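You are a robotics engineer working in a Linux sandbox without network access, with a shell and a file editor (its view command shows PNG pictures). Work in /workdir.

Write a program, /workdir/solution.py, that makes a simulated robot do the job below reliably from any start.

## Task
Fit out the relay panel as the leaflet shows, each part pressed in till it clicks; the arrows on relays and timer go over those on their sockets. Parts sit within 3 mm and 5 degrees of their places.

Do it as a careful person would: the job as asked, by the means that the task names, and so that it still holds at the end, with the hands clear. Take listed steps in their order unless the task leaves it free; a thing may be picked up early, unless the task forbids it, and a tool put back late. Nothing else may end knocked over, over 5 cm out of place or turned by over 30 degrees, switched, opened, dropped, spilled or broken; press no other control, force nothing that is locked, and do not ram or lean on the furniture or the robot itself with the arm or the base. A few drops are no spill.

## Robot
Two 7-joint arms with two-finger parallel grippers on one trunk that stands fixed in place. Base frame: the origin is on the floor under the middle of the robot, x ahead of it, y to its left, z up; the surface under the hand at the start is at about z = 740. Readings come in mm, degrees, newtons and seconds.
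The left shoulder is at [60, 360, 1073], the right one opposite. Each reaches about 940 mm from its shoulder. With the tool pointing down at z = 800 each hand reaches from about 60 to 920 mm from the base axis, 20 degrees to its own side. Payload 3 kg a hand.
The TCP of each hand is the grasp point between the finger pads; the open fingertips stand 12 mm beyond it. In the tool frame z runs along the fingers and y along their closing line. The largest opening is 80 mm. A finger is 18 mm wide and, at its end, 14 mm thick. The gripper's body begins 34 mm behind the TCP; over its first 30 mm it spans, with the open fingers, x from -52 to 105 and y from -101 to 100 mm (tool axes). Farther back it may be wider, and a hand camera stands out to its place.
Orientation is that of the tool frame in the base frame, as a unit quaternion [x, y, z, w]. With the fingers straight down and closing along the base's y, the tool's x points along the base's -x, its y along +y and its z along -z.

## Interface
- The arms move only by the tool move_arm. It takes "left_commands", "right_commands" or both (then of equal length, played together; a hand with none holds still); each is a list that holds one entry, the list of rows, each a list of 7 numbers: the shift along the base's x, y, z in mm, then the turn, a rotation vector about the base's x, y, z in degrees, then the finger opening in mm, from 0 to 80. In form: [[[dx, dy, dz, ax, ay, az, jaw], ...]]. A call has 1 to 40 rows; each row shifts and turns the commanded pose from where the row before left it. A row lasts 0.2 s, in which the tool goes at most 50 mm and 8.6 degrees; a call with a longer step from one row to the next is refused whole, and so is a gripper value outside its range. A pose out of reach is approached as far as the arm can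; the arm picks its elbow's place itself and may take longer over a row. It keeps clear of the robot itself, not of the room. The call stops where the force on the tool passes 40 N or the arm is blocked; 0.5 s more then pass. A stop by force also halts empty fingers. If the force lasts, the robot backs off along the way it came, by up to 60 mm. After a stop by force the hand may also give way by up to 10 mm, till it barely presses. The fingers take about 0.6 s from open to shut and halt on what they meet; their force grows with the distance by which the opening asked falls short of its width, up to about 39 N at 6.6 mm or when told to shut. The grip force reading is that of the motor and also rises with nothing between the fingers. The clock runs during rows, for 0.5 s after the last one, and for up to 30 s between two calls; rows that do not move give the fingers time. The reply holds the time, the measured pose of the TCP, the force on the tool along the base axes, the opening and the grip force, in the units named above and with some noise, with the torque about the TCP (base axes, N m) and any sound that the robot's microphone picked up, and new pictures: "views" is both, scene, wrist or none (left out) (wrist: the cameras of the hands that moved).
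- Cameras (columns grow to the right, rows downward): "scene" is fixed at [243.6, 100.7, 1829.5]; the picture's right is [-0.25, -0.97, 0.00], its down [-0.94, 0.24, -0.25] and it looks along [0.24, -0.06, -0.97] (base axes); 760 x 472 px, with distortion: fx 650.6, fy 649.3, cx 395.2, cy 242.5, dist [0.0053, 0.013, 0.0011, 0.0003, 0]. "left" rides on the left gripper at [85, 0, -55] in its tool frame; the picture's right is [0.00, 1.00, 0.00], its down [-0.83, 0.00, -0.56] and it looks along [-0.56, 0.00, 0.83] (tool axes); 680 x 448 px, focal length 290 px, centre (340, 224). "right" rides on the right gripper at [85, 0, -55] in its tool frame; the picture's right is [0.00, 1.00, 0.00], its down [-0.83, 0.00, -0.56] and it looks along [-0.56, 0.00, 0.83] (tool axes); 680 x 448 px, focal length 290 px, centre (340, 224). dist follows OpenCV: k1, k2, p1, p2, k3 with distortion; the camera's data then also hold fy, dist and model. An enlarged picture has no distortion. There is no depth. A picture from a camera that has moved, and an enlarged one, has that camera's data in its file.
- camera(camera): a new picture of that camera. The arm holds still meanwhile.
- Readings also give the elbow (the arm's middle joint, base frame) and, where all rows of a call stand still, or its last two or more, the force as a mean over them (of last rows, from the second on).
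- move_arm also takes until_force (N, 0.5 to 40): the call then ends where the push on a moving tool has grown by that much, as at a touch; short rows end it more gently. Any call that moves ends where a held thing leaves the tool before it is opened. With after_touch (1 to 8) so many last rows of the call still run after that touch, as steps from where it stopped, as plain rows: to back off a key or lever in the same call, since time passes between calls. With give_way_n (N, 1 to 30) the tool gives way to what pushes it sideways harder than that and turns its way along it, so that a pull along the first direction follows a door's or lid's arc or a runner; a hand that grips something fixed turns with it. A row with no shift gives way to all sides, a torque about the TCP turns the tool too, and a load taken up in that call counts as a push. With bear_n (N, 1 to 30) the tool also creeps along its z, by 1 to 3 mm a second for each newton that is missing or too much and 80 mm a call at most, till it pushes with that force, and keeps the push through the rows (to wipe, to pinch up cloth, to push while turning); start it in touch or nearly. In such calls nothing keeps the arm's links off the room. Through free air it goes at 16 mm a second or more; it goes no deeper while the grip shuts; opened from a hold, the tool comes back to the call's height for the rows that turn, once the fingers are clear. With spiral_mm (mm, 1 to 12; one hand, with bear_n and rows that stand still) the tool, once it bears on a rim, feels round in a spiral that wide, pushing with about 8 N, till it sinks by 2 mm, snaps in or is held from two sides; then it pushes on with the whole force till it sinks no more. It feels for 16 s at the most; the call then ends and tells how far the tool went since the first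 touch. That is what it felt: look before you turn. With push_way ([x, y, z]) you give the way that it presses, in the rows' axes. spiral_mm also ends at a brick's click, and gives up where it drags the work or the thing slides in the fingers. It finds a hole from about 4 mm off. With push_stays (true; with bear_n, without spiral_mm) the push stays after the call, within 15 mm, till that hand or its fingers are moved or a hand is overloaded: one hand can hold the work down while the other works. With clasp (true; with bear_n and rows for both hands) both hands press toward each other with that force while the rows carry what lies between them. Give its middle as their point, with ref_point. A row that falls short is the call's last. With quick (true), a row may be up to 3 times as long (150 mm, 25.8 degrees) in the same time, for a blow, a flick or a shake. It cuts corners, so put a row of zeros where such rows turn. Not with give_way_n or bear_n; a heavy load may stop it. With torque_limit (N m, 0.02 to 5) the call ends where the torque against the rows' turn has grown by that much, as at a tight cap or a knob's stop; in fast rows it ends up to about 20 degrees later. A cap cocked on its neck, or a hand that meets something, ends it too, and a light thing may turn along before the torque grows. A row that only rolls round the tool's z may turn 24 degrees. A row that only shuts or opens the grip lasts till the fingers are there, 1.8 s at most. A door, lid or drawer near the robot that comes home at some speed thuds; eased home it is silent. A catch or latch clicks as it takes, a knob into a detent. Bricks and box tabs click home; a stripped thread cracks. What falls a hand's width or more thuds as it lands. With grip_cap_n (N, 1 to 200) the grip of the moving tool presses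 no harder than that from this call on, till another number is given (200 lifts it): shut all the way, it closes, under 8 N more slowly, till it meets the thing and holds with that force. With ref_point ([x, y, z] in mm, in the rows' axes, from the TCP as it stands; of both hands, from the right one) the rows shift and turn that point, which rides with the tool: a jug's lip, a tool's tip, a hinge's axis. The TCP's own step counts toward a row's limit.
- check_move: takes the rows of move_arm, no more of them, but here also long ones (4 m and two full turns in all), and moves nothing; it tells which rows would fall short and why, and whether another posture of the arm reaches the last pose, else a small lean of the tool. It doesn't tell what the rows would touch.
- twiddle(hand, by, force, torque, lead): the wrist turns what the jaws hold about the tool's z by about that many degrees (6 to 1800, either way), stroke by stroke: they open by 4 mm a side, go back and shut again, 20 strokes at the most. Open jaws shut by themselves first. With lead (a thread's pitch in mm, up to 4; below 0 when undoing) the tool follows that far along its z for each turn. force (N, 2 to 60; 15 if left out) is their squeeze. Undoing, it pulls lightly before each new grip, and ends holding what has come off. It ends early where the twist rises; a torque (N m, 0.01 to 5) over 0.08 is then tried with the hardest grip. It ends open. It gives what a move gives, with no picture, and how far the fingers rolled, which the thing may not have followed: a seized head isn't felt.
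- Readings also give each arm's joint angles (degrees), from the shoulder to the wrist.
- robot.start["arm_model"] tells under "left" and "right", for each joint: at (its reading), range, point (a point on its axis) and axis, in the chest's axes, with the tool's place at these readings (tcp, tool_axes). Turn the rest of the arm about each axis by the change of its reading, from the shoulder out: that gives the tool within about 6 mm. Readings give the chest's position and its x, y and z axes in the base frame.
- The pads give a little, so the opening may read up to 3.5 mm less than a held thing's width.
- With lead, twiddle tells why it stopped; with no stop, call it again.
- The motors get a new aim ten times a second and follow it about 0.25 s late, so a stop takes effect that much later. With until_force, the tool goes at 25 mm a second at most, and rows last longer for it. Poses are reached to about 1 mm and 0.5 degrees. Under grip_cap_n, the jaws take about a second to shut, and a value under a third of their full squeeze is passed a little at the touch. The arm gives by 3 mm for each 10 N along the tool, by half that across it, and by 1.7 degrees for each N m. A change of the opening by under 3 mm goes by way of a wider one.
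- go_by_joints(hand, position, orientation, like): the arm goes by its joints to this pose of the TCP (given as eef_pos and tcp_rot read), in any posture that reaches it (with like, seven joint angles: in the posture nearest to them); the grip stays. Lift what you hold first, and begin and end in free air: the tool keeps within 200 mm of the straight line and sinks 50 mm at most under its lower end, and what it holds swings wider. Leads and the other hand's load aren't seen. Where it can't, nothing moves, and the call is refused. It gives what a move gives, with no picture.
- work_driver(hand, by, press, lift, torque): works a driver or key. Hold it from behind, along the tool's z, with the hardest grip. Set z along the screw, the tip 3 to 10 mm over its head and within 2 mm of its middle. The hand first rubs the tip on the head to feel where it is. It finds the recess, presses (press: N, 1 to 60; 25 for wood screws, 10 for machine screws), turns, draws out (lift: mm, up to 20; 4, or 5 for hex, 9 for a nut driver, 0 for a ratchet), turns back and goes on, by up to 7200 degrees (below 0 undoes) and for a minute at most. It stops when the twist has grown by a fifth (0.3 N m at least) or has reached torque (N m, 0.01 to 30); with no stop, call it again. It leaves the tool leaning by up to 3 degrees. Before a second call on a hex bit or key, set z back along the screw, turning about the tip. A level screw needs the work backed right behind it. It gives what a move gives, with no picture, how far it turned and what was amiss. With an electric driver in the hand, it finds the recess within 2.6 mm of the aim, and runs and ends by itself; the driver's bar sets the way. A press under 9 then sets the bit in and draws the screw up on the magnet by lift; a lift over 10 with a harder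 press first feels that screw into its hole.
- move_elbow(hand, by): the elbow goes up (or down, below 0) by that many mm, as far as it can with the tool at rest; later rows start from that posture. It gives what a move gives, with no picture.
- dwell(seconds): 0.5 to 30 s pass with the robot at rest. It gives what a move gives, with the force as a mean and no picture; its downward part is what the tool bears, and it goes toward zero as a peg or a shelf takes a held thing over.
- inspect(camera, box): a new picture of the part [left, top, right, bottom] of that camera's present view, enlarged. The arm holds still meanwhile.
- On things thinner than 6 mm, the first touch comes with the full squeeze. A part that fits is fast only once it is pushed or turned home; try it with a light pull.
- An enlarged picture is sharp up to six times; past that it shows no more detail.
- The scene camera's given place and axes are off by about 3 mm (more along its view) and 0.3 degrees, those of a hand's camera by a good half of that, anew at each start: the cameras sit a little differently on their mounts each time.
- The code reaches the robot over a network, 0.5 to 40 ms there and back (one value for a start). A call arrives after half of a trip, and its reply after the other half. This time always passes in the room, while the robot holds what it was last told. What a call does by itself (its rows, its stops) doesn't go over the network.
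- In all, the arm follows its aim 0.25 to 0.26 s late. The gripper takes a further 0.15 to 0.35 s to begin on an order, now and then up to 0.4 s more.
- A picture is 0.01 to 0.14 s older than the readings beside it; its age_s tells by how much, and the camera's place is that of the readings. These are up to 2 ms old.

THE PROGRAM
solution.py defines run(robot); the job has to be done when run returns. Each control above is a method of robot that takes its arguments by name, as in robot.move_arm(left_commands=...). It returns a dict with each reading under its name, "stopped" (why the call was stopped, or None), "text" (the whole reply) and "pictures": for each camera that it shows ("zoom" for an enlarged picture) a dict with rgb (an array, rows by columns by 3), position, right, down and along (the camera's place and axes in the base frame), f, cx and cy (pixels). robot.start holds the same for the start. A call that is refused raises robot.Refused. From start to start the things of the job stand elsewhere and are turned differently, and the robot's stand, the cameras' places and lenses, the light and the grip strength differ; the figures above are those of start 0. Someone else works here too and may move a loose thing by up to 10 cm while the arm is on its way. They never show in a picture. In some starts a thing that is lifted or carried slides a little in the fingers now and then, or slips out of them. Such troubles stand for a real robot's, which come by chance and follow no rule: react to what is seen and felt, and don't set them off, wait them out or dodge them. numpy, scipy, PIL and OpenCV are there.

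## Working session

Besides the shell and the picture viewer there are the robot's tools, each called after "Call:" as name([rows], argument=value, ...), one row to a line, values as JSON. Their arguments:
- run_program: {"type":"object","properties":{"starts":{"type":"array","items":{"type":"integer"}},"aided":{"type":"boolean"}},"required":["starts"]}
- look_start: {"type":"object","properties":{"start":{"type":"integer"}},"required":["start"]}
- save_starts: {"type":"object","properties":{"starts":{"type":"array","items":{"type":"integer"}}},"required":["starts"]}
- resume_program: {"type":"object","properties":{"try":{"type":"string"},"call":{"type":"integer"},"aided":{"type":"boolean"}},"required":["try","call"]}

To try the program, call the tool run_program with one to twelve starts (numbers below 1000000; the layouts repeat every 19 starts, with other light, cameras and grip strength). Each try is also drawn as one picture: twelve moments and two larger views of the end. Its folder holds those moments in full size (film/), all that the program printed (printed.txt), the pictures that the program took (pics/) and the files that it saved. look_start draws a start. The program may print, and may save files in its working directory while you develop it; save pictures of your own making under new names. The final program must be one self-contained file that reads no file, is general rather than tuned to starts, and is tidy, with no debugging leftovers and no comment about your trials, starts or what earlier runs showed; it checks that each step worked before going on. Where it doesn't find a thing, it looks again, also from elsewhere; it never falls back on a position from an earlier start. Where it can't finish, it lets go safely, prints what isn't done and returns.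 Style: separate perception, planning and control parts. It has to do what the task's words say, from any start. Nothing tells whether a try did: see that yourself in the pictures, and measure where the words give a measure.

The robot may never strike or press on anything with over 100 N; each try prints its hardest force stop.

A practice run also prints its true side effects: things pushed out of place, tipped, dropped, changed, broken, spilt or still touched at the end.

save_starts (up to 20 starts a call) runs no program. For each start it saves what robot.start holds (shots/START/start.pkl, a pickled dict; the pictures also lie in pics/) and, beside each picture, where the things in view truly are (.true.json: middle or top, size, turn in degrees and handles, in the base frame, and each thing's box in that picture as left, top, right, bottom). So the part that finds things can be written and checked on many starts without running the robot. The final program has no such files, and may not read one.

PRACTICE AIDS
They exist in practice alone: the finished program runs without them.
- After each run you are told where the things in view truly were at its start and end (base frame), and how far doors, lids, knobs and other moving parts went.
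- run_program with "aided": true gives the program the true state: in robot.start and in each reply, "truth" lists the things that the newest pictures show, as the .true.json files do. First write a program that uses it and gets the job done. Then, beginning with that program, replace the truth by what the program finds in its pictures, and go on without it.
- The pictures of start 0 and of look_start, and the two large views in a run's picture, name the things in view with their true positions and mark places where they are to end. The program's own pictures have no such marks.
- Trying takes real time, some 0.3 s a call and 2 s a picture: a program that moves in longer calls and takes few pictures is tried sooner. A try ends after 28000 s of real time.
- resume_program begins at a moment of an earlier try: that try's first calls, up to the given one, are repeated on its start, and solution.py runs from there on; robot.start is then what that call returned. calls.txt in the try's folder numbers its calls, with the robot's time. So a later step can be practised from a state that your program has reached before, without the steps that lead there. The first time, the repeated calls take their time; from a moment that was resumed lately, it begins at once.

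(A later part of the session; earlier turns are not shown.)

```bash
cd /workdir; cat src/p3d_find.py src/p3e_world.py src/p4a_reach.py
```

```text
# ======================================================================================
# Perception: finding things
# ======================================================================================

@dataclass
class Sighting:
    thing: Thing
    colours: float  # agreement of the colours
    edges: float  # support by the edges

    @property
    def convincing(self):
        """Good enough for a thing that was searched for."""
        return self.colours > 0.15 and self.edges > 0.4 and self.colours + self.edges > 0.85

    @property
    def borne_out(self):
        """Good enough for a thing that was expected there."""
        return self.convincing or self.edges > 0.8 or (self.edges > 0.65 and self.colours > -0.2)


def tidied(kind, pose):
    """The pose with a slight lean taken out, and a round fuse rolled so that its z is up."""
    if kind is FUSE and abs(pose[2, 0]) < 0.95:
        pose = pose @ turn(X, heading([pose[2, 2], -pose[2, 1]]))
    return levelled(pose) if gap_between(pose, levelled(pose))[1] < 2.5 else pose


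def plausibility(thing, known):
    """A bonus for a part that rests on something, and a smaller one if it is the right way up."""
    points = carry(thing.pose, thing.kind.skin)
    ground = np.max([np.full(len(points), TABLE)] + [t.top_at(points) for t in known if t.kind.flat], axis=0)
    gaps = points[:, 2] - ground
    afloat, sunk = gaps.min(), -np.percentile(gaps, 3)
    misfit = np.clip(max(afloat, sunk) - 2.5, 0, 6) + 2 * max(TABLE - 5 - points[:, 2].min(), 0)
    return 0.06 * thing.pose[2, 2] - 0.04 * misfit


def refine(evidence, pose, reach=3.0, freedom=None):
    """Fits the edges of the evidence's kind near a pose."""
    kind = evidence.kind
    if freedom is None:
        freedom = FREE if kind.holds else ON_TABLE
    views = [view for view in evidence.views
             if view.contains(view.project(pose[:3, 3])[0], 0 if kind.holds else -150)]
    screens = [thing for thing in evidence.known if not thing.kind.flat or thing.kind is PANEL and kind.holds]
    pose, support = fit_edges(views, kind.shape, pose, reach, freedom, screens)
    return Sighting(Thing(kind, tidied(kind, pose)), evidence.agreement(pose), support)


def examine(evidence, seed, restarts=0):
    """The best fit near a seed, among all the ways that the thing may lie."""
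    def favoured(poses, within):
        values = [evidence.agreement(pose) for pose in poses]
        return [pose for pose, value in zip(poses, values) if value >= max(values) - within]

    def merit(sighting):
        return sighting.colours + 1.5 * sighting.edges + plausibility(sighting.thing, evidence.known)

    def or_lookalike(sighting):
        pose = sighting.thing.pose
        variants = [evidence.climb([pose @ t], np.full(6, 2.0), 6) for t in kind.lookalikes[1:]]
        return max([sighting] + [refine(evidence, p, 4.0) for p in favoured([pose] + variants, 0.3)], key=merit)

    def jolted(pose):
        lookalike = kind.lookalikes[chance.integers(len(kind.lookalikes))]
        return stepped(pose @ lookalike, chance.normal(size=6) * [3, 3, 4, 2, 2, 2])

    def tumbled(pose):
        starts = [stepped(pose, np.r_[0, 0, 0, way]) for way in Rotation.random(8, chance).as_rotvec(degrees=True)]
        return evidence.climb(starts, [5, 5, 5, 20, 20, 20], 16)

    kind, chance = evidence.kind, evidence.chance
    level = [evidence.search(seed, rest) for rest in kind.rests]
    if not kind.holds:
        poses = favoured([level[0] @ lookalike for lookalike in kind.lookalikes], 0.3)
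        return max((refine(evidence, pose, 6.0) for pose in poses), key=lambda s: s.colours + s.edges)
    leaning = [evidence.climb([pose] * 4, [3, 3, 3, 10, 10, 6]) for pose in favoured(level, 0.25)]
    poses = level[:1] + favoured(level + leaning, 0.15)
    best = or_lookalike(max((refine(evidence, pose, 4.0) for pose in poses), key=merit))
    for attempt in range(restarts):
        if best.edges > 0.84 - 0.1 * attempt / restarts or best.colours < -0.15:
            break
        rival = refine(evidence, (tumbled if attempt % 4 else jolted)(best.thing.pose), 5.5)
        if merit(rival) > merit(best) + 0.02:
            best = or_lookalike(rival)
    return best


def find(kinds, count, views, known, table):
    """Up to count further things that the views show, and the doubtful sightings beside them.

    The kinds are alternatives of one colour.
    """
    evidences = [Evidence(kind, views, known, table) for kind in kinds if count]
    found, doubtful, tried = [], [], []
    while len(found) < count and len(tried) < count + 3:
        seed = evidences[0].seed(tried)
        if seed is None:
            break
        tried.append(seed)
        sighting = max((examine(evidence, seed) for evidence in evidences), key=lambda s: s.edges)
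        (found if sighting.convincing else doubtful).append(sighting)
        for evidence in evidences if sighting.convincing else []:
            evidence.explain(sighting.thing)
    return found, doubtful
# ======================================================================================
# Perception: what is believed to lie where
# ======================================================================================

SCENERY = [([LEAFLET], 1), ([PANEL], 1), (BOARDS, 2)]
INVENTORY = SCENERY + [([COVER], 1), ([TIMER], 1), ([RELAY], 3), ([GREEN_PLUG], 1), ([ORANGE_PLUG], 1),
                       ([FUSE], 3)]


class World:
    """The things on the table, and which of them sit in their slots."""

    def __init__(self):
        self.table, self.things, self.seated = None, [], {}
        self.doubts = []  # what might be parts that are lacking
        self.mishaps = []  # tool poses at which a pick went wrong

    @property
    def panel(self):
        return next(thing for thing in self.things if thing.kind is PANEL)

    def apart_from(self, *some):
        return [thing for thing in self.things if thing not in some]

    def loose(self):
        return [thing for thing in self.apart_from(*self.seated.values()) if thing.kind.holds]

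    def screens(self):
        """The things that can hide others."""
        return [thing for thing in self.things if not thing.kind.flat]

    def lacking(self, kinds):
        """How many things of these kinds are yet to be found."""
        count = sum(number for alike, number in INVENTORY if alike[0] in kinds)
        return count - sum(thing.kind in kinds for thing in self.things)

    def complete(self):
        return not any(self.lacking(kinds) for kinds, _ in INVENTORY)

    def evidence(self, thing, views):
        return Evidence(thing.kind, views, self.apart_from(thing), self.table)

    def set_pose(self, thing, pose):
        if thing.kind is PANEL:
            for part in self.seated.values():
                part.pose = pose @ inverse(thing.pose) @ part.pose
        thing.pose = pose

    def update(self, views, inventory=INVENTORY):
        """Fits the known things anew, forgets the parts that are gone and looks for what is lacking."""
        self.doubts = []
        for kinds, _ in inventory:
            gone = []
            for thing in self.apart_from(*self.seated.values()):
                if thing.kind in kinds and (evidence := self.evidence(thing, views)).shows(thing.pose):
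                    sighting = refine(evidence, thing.pose)
                    if sighting.borne_out:
                        self.set_pose(thing, sighting.thing.pose)
                    else:
                        gone.append(thing)
            wanted = self.lacking(kinds) + len(gone)
            found, doubtful = find(kinds, wanted, views, self.apart_from(*gone), self.table)
            self.doubts += [s.thing for s in doubtful if s.thing.kind.holds and (s.colours > 0 or s.borne_out)]
            for sighting in found:
                same = [thing for thing in gone if thing.kind is sighting.thing.kind]
                if same:
                    self.set_pose(same[0], sighting.thing.pose)
                    gone.remove(same[0])
                elif self.lacking(kinds):
                    self.things.append(sighting.thing)
            self.things = self.apart_from(*(thing for thing in gone if thing.kind.holds))

    def refit_panel(self, views, *in_front):
        """Fits the panel anew from close by; tells whether it is there."""
        panel = self.panel
        pose, support = fit_edges(views, PANEL.shape, panel.pose, 3.0, ON_TABLE, [*self.screens(), *in_front])
        if support > 0.5:
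            self.set_pose(panel, pose)
        return support > 0.5

    def refit_boards(self, views, place):
        """Fits the boards near a place anew from close views of it."""
        for board in self.things:
            if board.kind in BOARDS and np.linalg.norm(board.position - place) < 170:
                pose, support = fit_edges(views, board.kind.shape, board.pose, 3.0, ON_TABLE, self.screens(), 0.3)
                if support > 0.55:
                    board.pose = pose

    def seat_for(self, pose, slot):
        """Of the poses in which a part is home in this slot, the one turned most like the given one."""
        seats = [self.panel.pose @ slot.seat @ symmetry for symmetry in slot.kind.symmetries]
        return min(seats, key=lambda seat: gap_between(seat, pose)[1])

    def in_slot(self, pose, slot, height=2.0):
        """Whether a part at this pose is in the slot, and no higher over its seat than this."""
        step = step_between(self.seat_for(pose, slot), pose)
        return np.linalg.norm(step[:2]) < 2.5 and abs(step[2]) < height and np.linalg.norm(step[3:]) < 4

    def seat(self, part, slot):
        part.pose, self.seated[slot] = self.seat_for(part.pose, slot), part

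    def disturbed(self, view, place):
        """Whether a view shows that a loose part near this place is no longer where it was."""
        def gone(part):
            evidence = self.evidence(part, [view])
            covered = view.blocked(part.position[None], [t for t in self.screens() if t is not part])[0]
            return (not covered and evidence.shows(part.pose) and evidence.agreement(part.pose) < 0.0
                    and evidence.agreement(evidence.climb([part.pose] * 3, [2, 2, 2, 0, 0, 3], 8)) < 0.15)

        return any(gone(part) for part in self.loose() if np.linalg.norm(part.position - place) < 160)


def fit_in_hand(view, kind, pose, others):
    """Finds how a part sits between the pads, where it can slide and swing about their line."""
    def attempt(start, reach=3.0, ways=4):
        fitted, support = fit_edges([view], kind.shape, start, reach, freedom[:ways], others)
        return Sighting(Thing(kind, fitted), evidence.agreement(fitted), support)

    def merit(sighting):
        surprise = min(sum(gap_between(sighting.thing.pose, pose)) / 400, 0.15)
        return 0.5 * sighting.colours + 1.5 * sighting.edges - surprise

    def best_of(starts, *earlier):
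        return max([*earlier, *map(attempt, starts)], key=merit)

    axes, evidence = view.tool[:3, :3].T, Evidence(kind, [view], others)
    freedom = np.block([[axes, np.zeros((3, 3))], [np.zeros(3), axes[1]]])
    best = best_of(shift(z=-sunk) @ view.tool @ turn(Y, swing) @ inverse(view.tool) @ pose
                   for sunk, swing in grid(range(0, 13, 3), (0, -8, 8, -18, 18)))
    best = best_of([best.thing.pose @ lookalike for lookalike in kind.lookalikes[1:]], best)
    for size, enough in [(1, 0.95), (1, 0.88), (2, 0.85), (2, 0.8), (3, 0.72)]:
        if best.edges < enough:
            slips = size * np.array([2.5, 0, 2.5, 6]) * evidence.chance.normal(size=(10, 4))
            best = best_of([stepped(best.thing.pose, slip @ freedom) for slip in slips], best)
    unswung = attempt(placed(pose, best.thing.position), 2.0, 3)
    swing = gap_between(best.thing.pose, pose)[1]
    doubtful = swing < 3.5 or (swing < 12 and unswung.edges > best.edges - 0.01)
    return unswung if merit(unswung) > merit(best) - (0.07 if doubtful else 0.02) else best
# ======================================================================================
# Planning: what an arm can reach
# ======================================================================================

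DOWN = turn(Y, 180)
UPPER_ARM, FOREARM, FOREARM_CRANK = 326.6, 392.8, 12.1
WRIST_OFFSET, WRIST_TO_TCP = 88.0, 207.0
SPAN_RANGE = (222.0, 708.0)
ROLL_RANGE = (-180.0, 105.0)  # beyond it the elbow swings out
ROW_SHIFT, ROW_TURN = 46.0, 8.2
STAGE_ROWS, STAGE_LEAN = 7, 18.0


def tool_pose(position, yaw=0.0, tilt=0.0):
    """Fingers down; at yaw 0 the camera is on the robot's side, and tilt raises it."""
    return shift(*position) @ turn(Z, yaw) @ turn(Y, tilt) @ DOWN


def raised(pose, height):
    return shift(z=height) @ pose


def backed(tools, distance):
    """Tool poses drawn back upward, within the plane between their fingers."""
    across, result = tools[..., :3, 1], tools.copy()
    result[..., :3, 3] += distance * unit(Z - across * across[..., 2:])
    return result


@dataclass
class Posture:
    wrist: np.ndarray  # its centre
    span: np.ndarray  # from the shoulder to there
    forearm: np.ndarray  # its direction
    hinge: np.ndarray  # the axis about which the wrist bends
    bend: np.ndarray
    roll: np.ndarray


class Reach:
    """Closed-form model of one arm with its elbow up. It takes one tool pose or many."""

    def __init__(self, side, chest):
        self.sign = 1 if side == "right" else -1
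        self.shoulder = np.add(chest, [60, -360 * self.sign, 0])
        self.wall = -np.inf  # the y of the wall at the table's right end
        self.least_bend = 12 if side == "right" else -5  # a straight wrist swings the elbow out

    def posture(self, tool):
        along = tool[..., :3, 2]
        knuckle = tool[..., :3, 3] - WRIST_TO_TCP * along
        radial = unit((knuckle - self.shoulder) * [1, 1, 0])
        away = unit(np.cross(np.cross(radial, Z), along))
        forearm = radial - 0.7 * Z
        for _ in range(4):
            outward = forearm - along * dot(forearm, along)[..., None]
            outward = unit(outward + away * np.maximum(0.35 - dot(outward, away), 0)[..., None])
            wrist = knuckle - WRIST_OFFSET * outward
            span = np.linalg.norm(wrist - self.shoulder, axis=-1)
            line = unit(wrist - self.shoulder)
            cosine = (span ** 2 + FOREARM ** 2 - UPPER_ARM ** 2) / (2 * span * FOREARM)
            dip = np.arccos(np.clip(cosine, -1, 1))[..., None] + np.radians(FOREARM_CRANK)
            forearm = line * np.cos(dip) + unit(line * line[..., 2:] - Z) * np.sin(dip)
        roll = self.sign * heading([-dot(outward, tool[..., :3, 0]), dot(outward, tool[..., :3, 1])])
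        middle = np.mean(ROLL_RANGE)
        bend = heading([dot(forearm, along), dot(forearm, outward)])
        return Posture(wrist, span, forearm, np.cross(outward, along), bend, middle + wrap(roll - middle))

    def joints(self, tool, elbow):
        """The joint angles of that posture, given the elbow's."""
        arm = self.posture(tool)
        level = unit(np.cross(Z, arm.wrist - self.shoulder))
        twist = heading([arm.hinge @ level, arm.hinge @ np.cross(arm.forearm, level)])
        return [self.sign * heading(arm.wrist - self.shoulder), angle_between(arm.forearm, Z) - elbow, 0.0,
                elbow, self.sign * twist, arm.bend, arm.roll]

    def margin(self, tool):
        """Room left to the nearest limit, roughly in mm or degrees; below 0 is out of reach."""
        arm = self.posture(tool)
        sideways = np.abs(heading((arm.wrist - self.shoulder).T))
        return np.min([arm.span - SPAN_RANGE[0], SPAN_RANGE[1] - arm.span,
                       arm.roll - ROLL_RANGE[0], ROLL_RANGE[1] - arm.roll,
                       2 * (arm.bend - self.least_bend), 150 - arm.bend, 2 * (70 - sideways),
                       arm.wrist[..., 2] - TABLE - 130, arm.wrist[..., 1] - self.wall - 130], axis=0)

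    def ease(self, places):
        """The same for the distance alone, with the fingers straight down at each of some places."""
        tools = np.tile(DOWN, (len(places), 1, 1))
        tools[:, :3, 3] = places
        span = self.posture(tools).span
        return np.minimum(span - SPAN_RANGE[0], SPAN_RANGE[1] - span)

    def yaw_and_lean(self, tool):
        """The tool's yaw, unwound as the wrist's roll demands, and its lean as a rotation vector."""
        rotation = Rotation.from_matrix((tool @ DOWN)[:3, :3])
        _, _, z, w = rotation.as_quat()
        yaw = 2 * heading([w, z])
        lean = (Rotation.from_rotvec(-yaw * Z, degrees=True) * rotation).as_rotvec(degrees=True)
        expected = heading(tool[:3, 3] - self.shoulder) - self.sign * self.posture(tool).roll
        return expected + wrap(yaw - expected), lean

    def course(self, start, end):
        """The straight way between two poses: the pose at any share of it, and its length in rows."""
        def at(share):
            return (shift(*(start[:3, 3] + share * travel)) @ turn(Z, yaw_a + share * (yaw_b - yaw_a))
                    @ turn(lean_a + share * (lean_b - lean_a)) @ DOWN)

        (yaw_a, lean_a), (yaw_b, lean_b) = self.yaw_and_lean(start), self.yaw_and_lean(end)
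        travel = end[:3, 3] - start[:3, 3]
        swing = abs(yaw_b - yaw_a) + np.linalg.norm(lean_b - lean_a)
        return at, max(np.linalg.norm(travel) / ROW_SHIFT, swing / ROW_TURN)

    def line(self, start, end, slowness=1.0):
        """Poses a row apart, easing in and out, on the way from start (left out) to end."""
        at, rows = self.course(start, end)
        weights = np.r_[0.4, np.ones(int(np.ceil(slowness * rows))), 0.4, 0.1] if rows > 0.15 else np.ones(1)
        return [at(share) for share in np.cumsum(weights) / weights.sum()]

    def stages(self, start, end):
        """Stops on that way, so near together that the elbow cannot stray far between them."""
        at, rows = self.course(start, end)
        axes = np.array([at(share)[:3, 2] for share in np.linspace(0, 1, 9)])
        count = int(max(rows / STAGE_ROWS, angle_between(axes[1:], axes[:-1]).sum() / STAGE_LEAN)) + 1
        return [at(share) for share in np.arange(1, count + 1) / count]

    def upright(self, tool):
        """The tool pose without its lean."""
        return tool_pose(tool[:3, 3], self.yaw_and_lean(tool)[0])

    def path(self, corners):
        """The rows through several poses."""
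        return [pose for start, end in zip(corners, corners[1:]) for pose in self.line(start, end)]
```

```bash
cd /workdir; cat src/p4b_room.py src/p4c_moves.py src/p4d_choice.py
```

```text
# ======================================================================================
# Planning: free room, routes and places to look from
# ======================================================================================

def outside_points(solids, spacing):
    """Points on the edges and faces of some solids, without those buried among them."""
    points = np.concatenate([Shape(solids, 0.7 * spacing).points]
                            + [np.r_[solid.corners, solid.patches(spacing)[0]] for solid in solids])
    return points[~np.any([solid.holds(points, -0.5) for solid in solids], axis=0)]


@functools.lru_cache(maxsize=None)
def finger_points(opening, closed=None):
    return outside_points(finger_blocks(opening, closed), 5.0)


BODY_POINTS = outside_points(GRIPPER_BODY, 15.0)
OPEN = 80.0
TRAVEL_LEVEL = TABLE + 72  # above any part that may have been moved into the way


class Terrain:
    """The heights of the things on the table and of what stands round it."""

    PLAN = Plan(1.5)

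    def __init__(self, things, table):
        plan, self.table, self.grown = self.PLAN, table, {}
        self.heights = np.full(plan.shape, TABLE, np.float32)
        for thing in things:
            corners = carry(thing.pose, thing.kind.corners)
            rows, columns = (np.arange(k.min(), k.max() + 1) for k in plan.index(corners))
            cells = grid(rows, columns)
            where = tuple(cells.T)
            self.heights[where] = np.maximum(self.heights[where], thing.top_at(plan.place(cells)))
        (_, right), (far, left) = plan.index(table.min(axis=0) - 12), plan.index(table.max(axis=0) + 12)
        self.heights[:, left:] = TABLE + 120
        self.heights[:, :right] = self.heights[far:] = np.inf

    def room(self, poses, points, margin):
        """For each pose, how high the lowest of its points is over what lies within the margin."""
        if margin not in self.grown:
            size = 2 * round(margin / self.PLAN.cell) + 1
            self.grown[margin] = cv2.dilate(self.heights, cv2.getStructuringElement(cv2.MORPH_ELLIPSE, (size, size)))
        poses, result = np.asarray(poses, np.float32).reshape(-1, 4, 4), [np.zeros(0)]
        points = points.T.astype(np.float32)
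        for first in range(0, len(poses), 200):
            some = poses[first:first + 200]
            world = np.moveaxis(some[:, :3, :3] @ points + some[:, :3, 3:], 1, 2)
            result.append(np.min(world[..., 2] - self.grown[margin][self.PLAN.index(world)], axis=1))
        return np.concatenate(result)

    def level_ground(self):
        """Places on the table and its boards, the free level room round each and the way to the edge."""
        heights, kernel = self.heights[::2, ::2], np.ones((3, 3), np.uint8)
        plan = Plan(2 * self.PLAN.cell)
        level = (heights < TABLE + 12) & (cv2.erode(heights, kernel) > cv2.dilate(heights, kernel) - 1)
        free, inland = (plan.cell * cv2.distanceTransform(area, cv2.DIST_L2, 5)
                        for area in (level.astype(np.uint8), plan.filled(self.table)))
        cells = 3 * np.argwhere((level & (inland > 55))[::3, ::3])
        where = tuple(cells.T)
        return np.c_[plan.place(cells), heights[where]], free[where], inland[where]


def ramp(reach, terrain, start, above, ahead, points):
    """Corners by which a load moves off low, where it has not far to fall, and climbs as it goes."""
    at, _ = reach.course(above, ahead)
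    run = np.linalg.norm((ahead - above)[:2, 3])
    for rise, length in itertools.product((0, 15, 30), (150, 100, 50)):
        if run > 1.6 * length and start[2, 3] + rise < above[2, 3] - 10:
            low = raised(start, rise)
            corners = [low, at(length / run)]
            rows = np.array([low] + reach.line(*corners, 4.0))
            if terrain.room(rows, points, 9).min() > 8 and reach.margin(rows).min() > min(0, reach.margin(start) - 3):
                return corners
    return [above]


def route(reach, terrain, start, goal, opening, load=np.zeros((0, 3))):
    """Corners of a way up, across and down on which the hand and its load (points) stay clear."""
    points = np.r_[BODY_POINTS, finger_points(round(opening)), load]
    middle = tool_pose([520, 0.6 * reach.shoulder[1], 0], heading([460, -0.4 * reach.shoulder[1]]))
    upright = [reach.upright(start), reach.upright(goal)]
    halfway = [placed(pose, (start[:3, 3] + goal[:3, 3]) / 2) for pose in upright]
    for detour in ([], upright, halfway, [middle]):
        for level in np.arange(TRAVEL_LEVEL, 1140, 15):
            across = [raised(pose, max(level - carry(pose, points)[:, 2].min(), 0))
                      for pose in [start] + detour + [goal]]
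            rows = np.array(across[:1] + reach.path(across))
            if (reach.margin(rows).min() > min(-9, reach.margin(start) - 9)
                    and terrain.room(rows, points, 18).min() > 18):
                climb = ramp(reach, terrain, start, *across[:2], points) if len(load) else across[:1]
                corners = [start] + climb + across[1:] + [goal]
                return [b for a, b in zip(corners, corners[1:]) if sum(gap_between(a, b)) > 0.01] or [goal]
    raise Trouble("no free way for the hand")


# A wish for a view: the hand's yaw from the arm's line and its tilt, then how far the camera is
# behind, beside and above what it looks at.
CLOSE_VIEWS = [(0, 0, 90, 110, 200), (0, 0, 90, -110, 200), (0, 0, 40, 0, 200)]
OTHER_VIEWS = [(-70, 0, 110, 0, 190), (0, 25, -10, 0, 200), (100, 0, 110, 0, 190)]
WIDE_VIEWS = [(0, 15, 70, 130, 300), (0, 15, 70, -130, 300), (0, 25, -50, 0, 300), (0, 5, 190, 0, 300)]
MOUNT_VIEWS = [(-70, 0, 125, 70, 220), (0, 25, 15, -100, 210), (0, -12, 195, 100, 230), (80, 0, 105, -70, 190),
               (140, 0, 125, 0, 220)]


def viewpoints(reach, terrain, screens, target, wishes):
    """Tool poses, as near to the wishes as can be, from which the camera sees the target."""
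    def candidates(wish):
        for yaw, tilt, back, side, up in wish + changes:
            yaw = bearing + reach.sign * yaw
            eye = carry(shift(*target) @ turn(Z, yaw), [-back, side, up])
            tool = tool_pose([0, 0, 0], yaw, tilt)
            tool = shift(*(eye - carry(tool, HAND_CAMERA[:3, 3]))) @ tool
            x, y, depth = carry(inverse(tool @ HAND_CAMERA), target)
            if (abs(x) < 0.65 * depth and -0.55 * depth < y < 0.12 * depth and reach.margin(tool) > 4
                    and all(np.linalg.norm(eye - carry(other, HAND_CAMERA[:3, 3])) > 50 for other in chosen)
                    and terrain.room(tool, points, 18)[0] > 22):
                yield tool, eye

    changes = np.random.default_rng(0).normal(size=(240, 5)) * [35, 10, 70, 70, 40]
    changes *= np.linspace(0, 1.5, len(changes))[:, None]
    changes[:, 4] = np.abs(changes[:, 4])
    bearing = heading(target - reach.shoulder)
    points, chosen = np.r_[BODY_POINTS, finger_points(OPEN)], []
    for wish in wishes:
        clear = (tool for tool, eye in candidates(wish) if not screened(target[None] + 5 * Z, eye, screens)[0])
        chosen += itertools.islice(itertools.chain(clear, (tool for tool, _ in candidates(wish))), 1)
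    return chosen
# ======================================================================================
# Planning: grasps and moves
# ======================================================================================

FINGER_GAPS = [(8.0, 0.0), (5.0, 0.6), (3.0, 2.5), (2.0, 4.0)]  # room on each side of a part, and its cost
PUT_DOWN_COST = 12.0


@functools.lru_cache(maxsize=None)
def grasps_of(kind):
    """All tool poses, in a part's frame, in which the gripper can hold it; their widths and costs."""
    found = []
    for hold in kind.holds:
        gripper = np.r_[finger_points(hold.width + 4), BODY_POINTS[BODY_POINTS[:, 2] > -50]]
        for sign, lean in itertools.product((1, -1), np.arange(-180, 180, 11.25)):
            axes, along = np.eye(4), Y if hold.across[2] else -Z
            axes[:3, :3] = np.c_[np.cross(sign * hold.across, along), sign * hold.across, along]
            for (i, spot), (j, setback) in itertools.product(enumerate(hold.spots), enumerate(hold.setbacks)):
                pose = shift(*spot) @ axes @ turn(Y, lean) @ shift(z=-setback)
                points = carry(pose, gripper)
                if not any(solid.holds(points, 1.0).any() for solid in kind.bulk):
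                    found.append((pose, hold.width, hold.cost + 0.8 * i + 0.7 * j))
    return [np.array(values) for values in zip(*found)]


def pinches_of(part, terrain):
    """The same for squeezing whatever sticks out of a part that lies so that no grasp fits."""
    points, found = carry(part.pose, outside_points(part.kind.bulk, 3.0)), []
    axes = np.r_[part.pose[:3, :3].T, -part.pose[:3, :3].T]
    for yaw, tilt, roll in grid(range(0, 360, 15), range(-36, 37, 12), range(-26, 27, 13)):
        tool = tool_pose(part.position, yaw, tilt) @ turn(X, roll)
        x, y, z = carry(inverse(tool), points).T
        askew = angle_between(axes, tool[:3, 1]).min()
        for slide, depth in itertools.product((-10, -5, 0, 5, 10), (6, 10, 15, 22)):
            tip = z[np.abs(x - slide) < 10].min() + depth
            between = y[(np.abs(x - slide) < 10) & (z < tip + 1.5)]
            found.append((tool @ shift(slide, (between.min() + between.max()) / 2, tip - FINGERTIP),
                          2 * np.ceil(np.ptp(between) / 2), askew / 5 + 60 / depth + abs(slide) / 4))
    tools, widths, costs = (np.array(values) for values in zip(*found))
    usable = terrain.room(tools, BODY_POINTS, 4.5) > 2
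    for width in np.unique(widths):
        some = usable & (widths == width)
        usable[some] = terrain.room(tools[some], finger_points(width + 4, 0), 1.5) > 0
    best = np.flatnonzero(usable)[np.argsort(costs[usable])[:600]]
    return inverse(part.pose) @ tools[best], widths[best], costs[best]


def stance_costs(terrain, reaches, tools, widths, steepest, give=0.0):
    """For tool poses at which the fingers shut or open: the cost for each arm, and the best gap.

    With some give, the usual margins are waived and the hand may come that much too low.
    """
    care = 0.0 if give else 1.0
    lean = angle_between(tools[:, :3, 2], -Z)
    roll = np.abs(90 - angle_between(tools[:, :3, 1], Z))
    costs, gaps = np.full((len(reaches), len(tools)), np.inf), np.zeros(len(tools))
    left = np.flatnonzero((lean < steepest) & (roll < 40))
    margins = np.array([reach.margin(tools[left]) for reach in reaches]) + 6 * (1 - care)
    costs[:, left] = np.where(margins > 0, np.maximum(25 - margins, 0) / 10 + lean[left] / 25, np.inf)
    left = left[margins.max(axis=0) > 0]
    left = left[terrain.room(tools[left], BODY_POINTS, 3 + 4.5 * care) > 4 * care - give]
    crowding = np.full(len(tools), np.inf)
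    for (gap, price), width in itertools.product(FINGER_GAPS, np.unique(widths[left])):
        trying = left[(widths[left] == width) & (gaps[left] == 0) & (width + 2 * gap <= OPEN)]
        fingers = finger_points(width + 2 * gap, width)
        fitting = trying[terrain.room(tools[trying], fingers, 1.5 * care) > care - give]
        for distance in (12, 24, 36):
            rolled = fitting[roll[fitting] > 3]
            caught = rolled[terrain.room(backed(tools[rolled], distance), fingers, 1.5) < 1]
            fitting = np.setdiff1d(fitting, caught)
        gaps[fitting] = gap
        crowding[fitting] = (price + 1.0 * (terrain.room(tools[fitting], fingers, 4.5) < 1)
                             + 1.5 * (terrain.room(tools[fitting], BODY_POINTS, 18) < 8))
    return costs + crowding + roll / 10 + give, gaps


def wariness(tools, mishaps):
    """A price for each tool pose that is much like one at which a pick went wrong."""
    price = np.zeros(len(tools))
    for pose in mishaps:
        distance = np.linalg.norm(tools[:, :3, 3] - pose[:3, 3], axis=1)
        twist = angle_between(tools[:, :3, 1], pose[:3, 1])
        angle = angle_between(tools[:, :3, 2], pose[:3, 2]) + np.minimum(twist, 180 - twist)
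        price += 8 * np.exp(-(distance / 12) ** 2 - (angle / 25) ** 2)
    return np.where(price < 20, price, np.inf)


@dataclass
class Move:
    """A part taken by one hand and brought to its seat or to a free place."""

    part: Thing
    side: str
    grasp: np.ndarray
    width: float
    pinch: bool  # the part may turn any way as the fingers shut
    gap: float  # room on each side as the fingers come down
    goal: np.ndarray
    release: float  # the same as they let go
    slot: Slot
    cost: float


class MovePlanner:
    """Finds the cheapest moves for one part; held is the move that has it in the hand already."""

    def __init__(self, part, others, world, reaches, held=None, pinch=False):
        self.part, self.held, self.pinch = part, held, held.pinch if held else pinch
        self.sides, self.reaches = list(reaches), list(reaches.values())
        self.terrain = Terrain(others, world.table)
        self.grasps, self.widths, self.costs = pinches_of(part, self.terrain) if pinch else grasps_of(part.kind)
        if held:
            self.grasps, self.widths = np.r_[[held.grasp], self.grasps], np.r_[held.width, self.widths]
            self.costs, self.gaps = np.r_[0.0, self.costs], np.zeros(len(self.grasps))
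            self.picks = np.full((len(reaches), len(self.grasps)), np.inf)
            self.picks[self.sides.index(held.side), 0] = 0.0
        else:
            tools = part.pose @ self.grasps
            for give in (0.0, 1.0) if pinch else (0.0,):
                stances, self.gaps = stance_costs(self.terrain, self.reaches, tools, self.widths, 60.0, give)
                self.picks = stances + self.costs + wariness(tools, world.mishaps)  # by arm and grasp
                if np.isfinite(self.picks).any():
                    break
        self.takeable = np.isfinite(self.picks).any(axis=1)

    def stances(self, poses, useful=None, steepest=60.0, give=8.0):
        """Costs by arm, pose and grasp, and gaps by pose and grasp, for the part at these poses."""
        chosen = np.arange(len(self.grasps)) if useful is None else np.flatnonzero(useful)
        costs = np.full((len(self.reaches), len(poses), len(self.grasps)), np.inf)
        gaps = np.zeros(costs.shape[1:])
        for k, pose in enumerate(poses):
            tools = pose @ self.grasps
            costs[:, k, chosen], gaps[k, chosen] = stance_costs(
                self.terrain, self.reaches, tools[chosen], self.widths[chosen], steepest)
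            for allowance in (1.5, give) if self.held else ():
                if np.isinf(costs[self.sides.index(self.held.side), k, 0]):
                    costs[:, k, :1], gaps[k, :1] = stance_costs(
                        self.terrain, self.reaches, tools[:1], self.widths[:1], steepest + 6, allowance)
        return costs, gaps

    def seatings(self, seats):
        """The same for pressing the part in, which wants a hand that hardly leans."""
        costs, gaps = self.stances(seats, steepest=24.0, give=1.5)
        return costs + 3 * (angle_between(self.grasps[:, :3, 2], -Z) / 11.25) ** 2, gaps

    def moves(self, goals, costs, gaps, slot=None):
        """The moves to these goals, the cheapest first."""
        total = costs + self.picks[:, None]
        best = np.argwhere(np.isfinite(total))[np.argsort(total[np.isfinite(total)])[:40]]
        return [Move(self.part, self.sides[arm], self.grasps[k], self.widths[k], self.pinch,
                     self.gaps[k], goals[goal], gaps[goal, k], slot, total[arm, goal, k])
                for arm, goal, k in best]

    def free_spots(self, near, count, takers, avoid):
        """Roomy places near a point, in reach of an arm that can bring the part and of a taker."""
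        places, free, inland = self.terrain.level_ground()
        ease = np.array([reach.ease(places + 30 * Z) for reach in self.reaches])
        ease = np.minimum(ease[self.takeable].max(axis=0), ease[takers].max(axis=0))
        merits = (np.minimum(free, 80) + np.minimum(ease, 40) + np.minimum(inland, 150)
                  - 0.2 * np.linalg.norm(places - near, axis=1))
        usable = (free > 0.65 * self.part.kind.radius) & (ease > -40)
        for place in avoid:
            usable &= np.linalg.norm(places - place, axis=1) > 140
        spots = []
        while usable.any() and len(spots) < count:
            spots.append(places[usable][np.argmax(merits[usable])])
            usable &= np.linalg.norm(places - spots[-1], axis=1) > 60
        return spots

    def resting_places(self, rests, spots, near):
        """Poses in which the part may rest on these spots, priced for a long way and for the table's edge."""
        kind = self.part.kind
        poses = [shift(*spot[:2], spot[2] + kind.height_at_rest(rest)) @ turn(Z, yaw) @ rest
                 for spot in spots for rest in rests for yaw in range(0, 360, 30)]
        poses = [pose for pose, room in zip(poses, self.terrain.room(poses, kind.skin, 7.5)) if room > -1]
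        outline = self.terrain.table.astype(np.float32)
        inland = np.array([cv2.pointPolygonTest(outline, pose[:2, 3].tolist(), True) for pose in poses])
        ways = np.array([np.linalg.norm(pose[:3, 3] - near) for pose in poses])
        return poses, np.maximum(130 - inland, 0) / 12 + np.maximum(ways - 150, 0) / 100

    def onto(self, place, slot=None):
        """Moves that put the part down, or seat it, at this pose."""
        useful = np.isfinite(self.picks).any(axis=0)
        return self.moves([place], *(self.seatings([place]) if slot else self.stances([place], useful)), slot)

    def toward(self, slot, panel, detours):
        """Moves that seat the part, or that begin a way there with so many put-downs."""
        kind = self.part.kind
        seats = [panel.pose @ slot.seat @ symmetry for symmetry in kind.symmetries]
        seating, gaps = self.seatings(seats)
        if detours == 0:
            return self.moves(seats, seating, gaps, slot)
        last_leg = seating.min(axis=1) + self.costs
        takers = np.isfinite(last_leg).any(axis=1)
        if not (takers.any() and self.takeable.any()):
            return []
        near = (self.part.position + seats[0][:3, 3]) / 2
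        rests, count = [(kind.rests[:1], 10), (kind.rests[:5], 4), (kind.rests, 14)][detours - 1]
        places, prices = self.resting_places(rests, self.free_spots(near, count, takers, []), near)
        useful = np.isfinite(np.r_[last_leg, self.picks]).any(axis=0) if detours == 1 else None
        costs, gaps = self.stances(places, useful)
        prices = prices + PUT_DOWN_COST
        onward = prices + np.min(costs + last_leg[:, None], axis=(0, 2))
        for _ in range(detours - 1):
            again = np.min(costs + onward[:, None], axis=1, initial=np.inf) + self.costs
            onward = np.minimum(onward, prices + np.min(costs + again[:, None], axis=(0, 2)))
        return self.moves(places, costs + onward[:, None], gaps)

    def aside(self, avoid):
        """Moves that take the part to a free place away from these, and as near upright as can be."""
        if not self.takeable.any():
            return []
        part = self.part
        spots = self.free_spots(part.position, 6, self.takeable, avoid)
        rests = [placed(part.pose, np.zeros(3))] if self.pinch else part.kind.rests + part.kind.tipped()
        places, prices = self.resting_places(rests, spots, part.position)
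        costs, gaps = self.stances(places, np.isfinite(self.picks).any(axis=0))
        prices += PUT_DOWN_COST * np.interp([place[2, 2] for place in places], [-1, -0.4, 0, 0.9], [5, 1.5, 1, 0])
        return self.moves(places, costs + prices[:, None], gaps)
# ======================================================================================
# Planning: the next move
# ======================================================================================

def moves_toward(slot, parts, things, world, reaches, put_downs=(0, 1, 2)):
    """The moves that bring any of these parts nearer to a slot, the cheapest first."""
    planners = [MovePlanner(part, [thing for thing in things if thing is not part], world, reaches)
                for part in parts]
    moves = []
    for detours in put_downs:
        if not moves or moves[0].cost > detours * PUT_DOWN_COST + 5:
            moves += [move for planner in planners for move in planner.toward(slot, world.panel, detours)]
            moves.sort(key=lambda move: move.cost)
    return moves


def next_moves(slot, world, reaches):
    """Moves for a part of the slot's kind or, if others are in its way, for one of those.

    Where no whole way to the slot is in sight, they only bring the part into a better lie.
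    """
    seat = world.panel.pose @ slot.seat
    squatters = [part for part in world.loose() if on_seat(part, slot.kind, seat)]
    parts = [part for part in world.loose() if part.kind is slot.kind]
    parts = [part for part in parts if part in squatters][:1] or parts
    places = [seat[:3, 3]] + [part.position for part in parts]
    blockers = [part for part in squatters if part not in parts]
    if not blockers:
        moves = moves_toward(slot, parts, world.things, world, reaches)
        moves = moves or moves_toward(slot, parts, world.things, world, reaches, [3])
        if moves:
            return moves
        near = sorted(world.loose(), key=lambda thing: np.linalg.norm(thing.position - places, axis=1).min())
        near = [thing for thing in near if thing not in parts or len(parts) > 1][:4]
        for group in [[thing] for thing in near] + [near]:
            others = [part for part in parts if part not in group]
            if moves_toward(slot, others, world.apart_from(*group), world, reaches):
                blockers = group
                break
    for group, avoid in [(blockers, places), (parts, places[:1])]:
        for pinch, part in itertools.product((False, True), group):
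            moves = MovePlanner(part, world.apart_from(part), world, reaches, pinch=pinch).aside(avoid)
            if moves:
                return moves
    return []


def on_seat(part, kind, seat):
    """Whether a part lies where a part of this kind would come down to its seat."""
    points = carry(part.pose, part.kind.skin)
    return np.isfinite(Thing(kind, seat).top_at(points)).any()
```

```bash
cd /workdir; cat src/p5_control.py
```

```text
# ======================================================================================
# Control
# ======================================================================================

STILL = np.zeros(6)
MOST_ROWS = 40
PICTURE_SIZE, FOCAL = np.array([680, 448]), 290.0


class Arm:
    """One arm with its gripper and its camera."""

    def __init__(self, robot, side):
        self.robot, self.side, self.readings = robot, side, robot.start
        self.reach = Reach(side, robot.start["chest position"])
        self.rest = tool_pose([400, -400 * self.reach.sign, 1300])  # out of the other arm's way
        self.aim, self.jaw = self.pose, OPEN  # what the arm was last told
        self.tone, self.mount = None, np.eye(4)
        self.camera_offsets = []  # between where the readings and the pictures have the camera

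    @property
    def pose(self):
        pose = shift(*self.readings[f"{self.side}_eef_pos"])
        pose[:3, :3] = Rotation.from_quat(self.readings[f"{self.side}_tcp_rot"]).as_matrix()
        return pose

    @property
    def width(self):
        return self.readings[f"{self.side}_width"]

    @property
    def force(self):
        return np.array(self.readings[f"{self.side}_wrist_force"])

    @property
    def clicked(self):
        heard = [line for line in self.readings["text"].splitlines() if line.startswith("heard")]
        return any("snap" in line or "click" in line for line in heard)

    @property
    def hitch(self):
        """Why the last call was stopped."""
        return "the part left the fingers" if "left the tool" in self.readings["stopped"] else "the hand met something"

    def near(self, goal, distance, angle=180):
        return np.all(np.less(gap_between(self.pose, goal), (distance, angle)))

    def commands(self, steps):
        return {f"{self.side}_commands": [[[*map(float, step), float(self.jaw)] for step in steps]]}

    def steps_through(self, poses):
        return [step_between(a, b) for a, b in zip([self.aim] + poses, poses)]

    def send(self, steps, **options):
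        """Plays rows; tells whether all of them ran."""
        for first in range(0, len(steps), MOST_ROWS):
            rows = steps[first:first + MOST_ROWS]
            self.readings = self.robot.move_arm(**self.commands(rows), **options)
            self.aim = functools.reduce(stepped, rows, self.aim)
            if self.readings["stopped"]:
                self.aim = self.pose
                return False
        return True

    def can_follow(self, corners):
        """Asks the robot whether the arm reaches every pose on the way through these corners."""
        poses = self.reach.path([self.aim] + corners)
        poses = poses[::-int(np.ceil(len(poses) / MOST_ROWS))][::-1]
        try:
            reply = self.robot.check_move(**self.commands(self.steps_through(poses)))
        except self.robot.Refused:
            return False
        return "fall short" not in reply["text"]

    def square_up(self):
        """Brings the elbow back over the line from the shoulder to the wrist if it has strayed."""
        joints = self.readings[f"{self.side}_joint angles"]
        if abs(joints[2]) < 15:
            return
        joints = self.reach.joints(self.aim, joints[3])
        with contextlib.suppress(self.robot.Refused):
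            self.readings = self.robot.go_by_joints(
                hand=self.side, position=self.aim[:3, 3].tolist(), like=[float(angle) for angle in joints],
                orientation=Rotation.from_matrix(self.aim[:3, :3]).as_quat().tolist())
            if self.readings["stopped"]:
                self.aim = self.pose
                raise Trouble(f"{self.hitch} on the way")

    def glide(self, goal):
        """Goes straight to a pose: briskly with empty fingers, gently with a part in them."""
        for _ in range(2):
            poses = self.reach.line(self.aim, goal, 1.0 if self.jaw else 2.0)
            if not self.send(self.steps_through(poses)):
                raise Trouble(f"{self.hitch} on the way")
            if self.near(goal, 4, 2):
                return
            self.aim = self.pose
        if not self.near(goal, 12, 6):
            raise Trouble("the arm fell short")

    def follow(self, corners):
        """Goes through free air from corner to corner, feeling its way where it goes straight down."""
        for corner in corners:
            step = step_between(self.aim, corner)
            if np.abs(step[[0, 1, 3, 4, 5]]).max() > 3:
                for stop in self.reach.stages(self.aim, corner):
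                    self.square_up()
                    self.glide(stop)
            elif step[2] > 0:
                self.glide(corner)
            elif not self.creep(corner, 5.0, 6.0):
                raise Trouble(f"{self.hitch} on the way down")

    def creep(self, goal, pace, force):
        """Goes toward a pose at this many mm a row till the force grows; tells whether it got there.

        In free air, where the hand ends up corrects the notion of its aim, a little each time.
        """
        step = step_between(self.aim, goal)
        count = int(np.ceil(max(np.linalg.norm(step[:3]) / pace, np.linalg.norm(step[3:]) / 3, 1)))
        arrived = self.send([step / count] * count, until_force=float(force))
        if np.linalg.norm(self.force) < 2.5:
            miss = step_between(self.aim, self.pose)
            self.aim = stepped(self.aim, miss * (0.3 if np.linalg.norm(miss) < 2.5 else 1.0))
        return arrived

    def feel_in(self, force):
        """Feels round on a rim till the held part sinks in, and presses it down."""
        self.send([STILL] * 3, bear_n=float(force), spiral_mm=3.0, push_way=[0.0, 0.0, -1.0])
        self.aim = self.pose

    def relax(self):
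        """Takes the strain out of the arm."""
        if np.linalg.norm(self.force) > 2.5:
            self.send([step_between(self.aim, self.pose)])

    def set_jaw(self, opening):
        opening = min(opening, OPEN)
        if opening != self.jaw:
            self.jaw = opening
            self.send([STILL] * 3)

    def picture(self, target=None, span=None):
        """A picture of the hand camera; with a span, enlarged to about that many mm round the target."""
        camera = self.pose @ HAND_CAMERA
        if span is None:
            picture = self.robot.camera(camera=self.side)["pictures"][self.side]
        else:
            x, y, depth = carry(inverse(camera), target)
            half = PICTURE_SIZE / 2 * np.clip(FOCAL * span / depth / PICTURE_SIZE[1], 1 / 6, 1)
            middle = np.clip(PICTURE_SIZE / 2 + FOCAL * np.array([x, y]) / depth, half, PICTURE_SIZE - half)
            box = np.r_[middle - half, middle + half].tolist()
            picture = self.robot.inspect(camera=self.side, box=box)["pictures"]["zoom"]
        self.camera_offsets.append(camera[:3, 3] - picture["position"])
        return {**picture, "position": picture["position"] + np.mean(self.camera_offsets, axis=0)}

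    def view(self, target=None, span=None):
        return View(self.picture(target, span), self.width, self.tone, self.mount)
```

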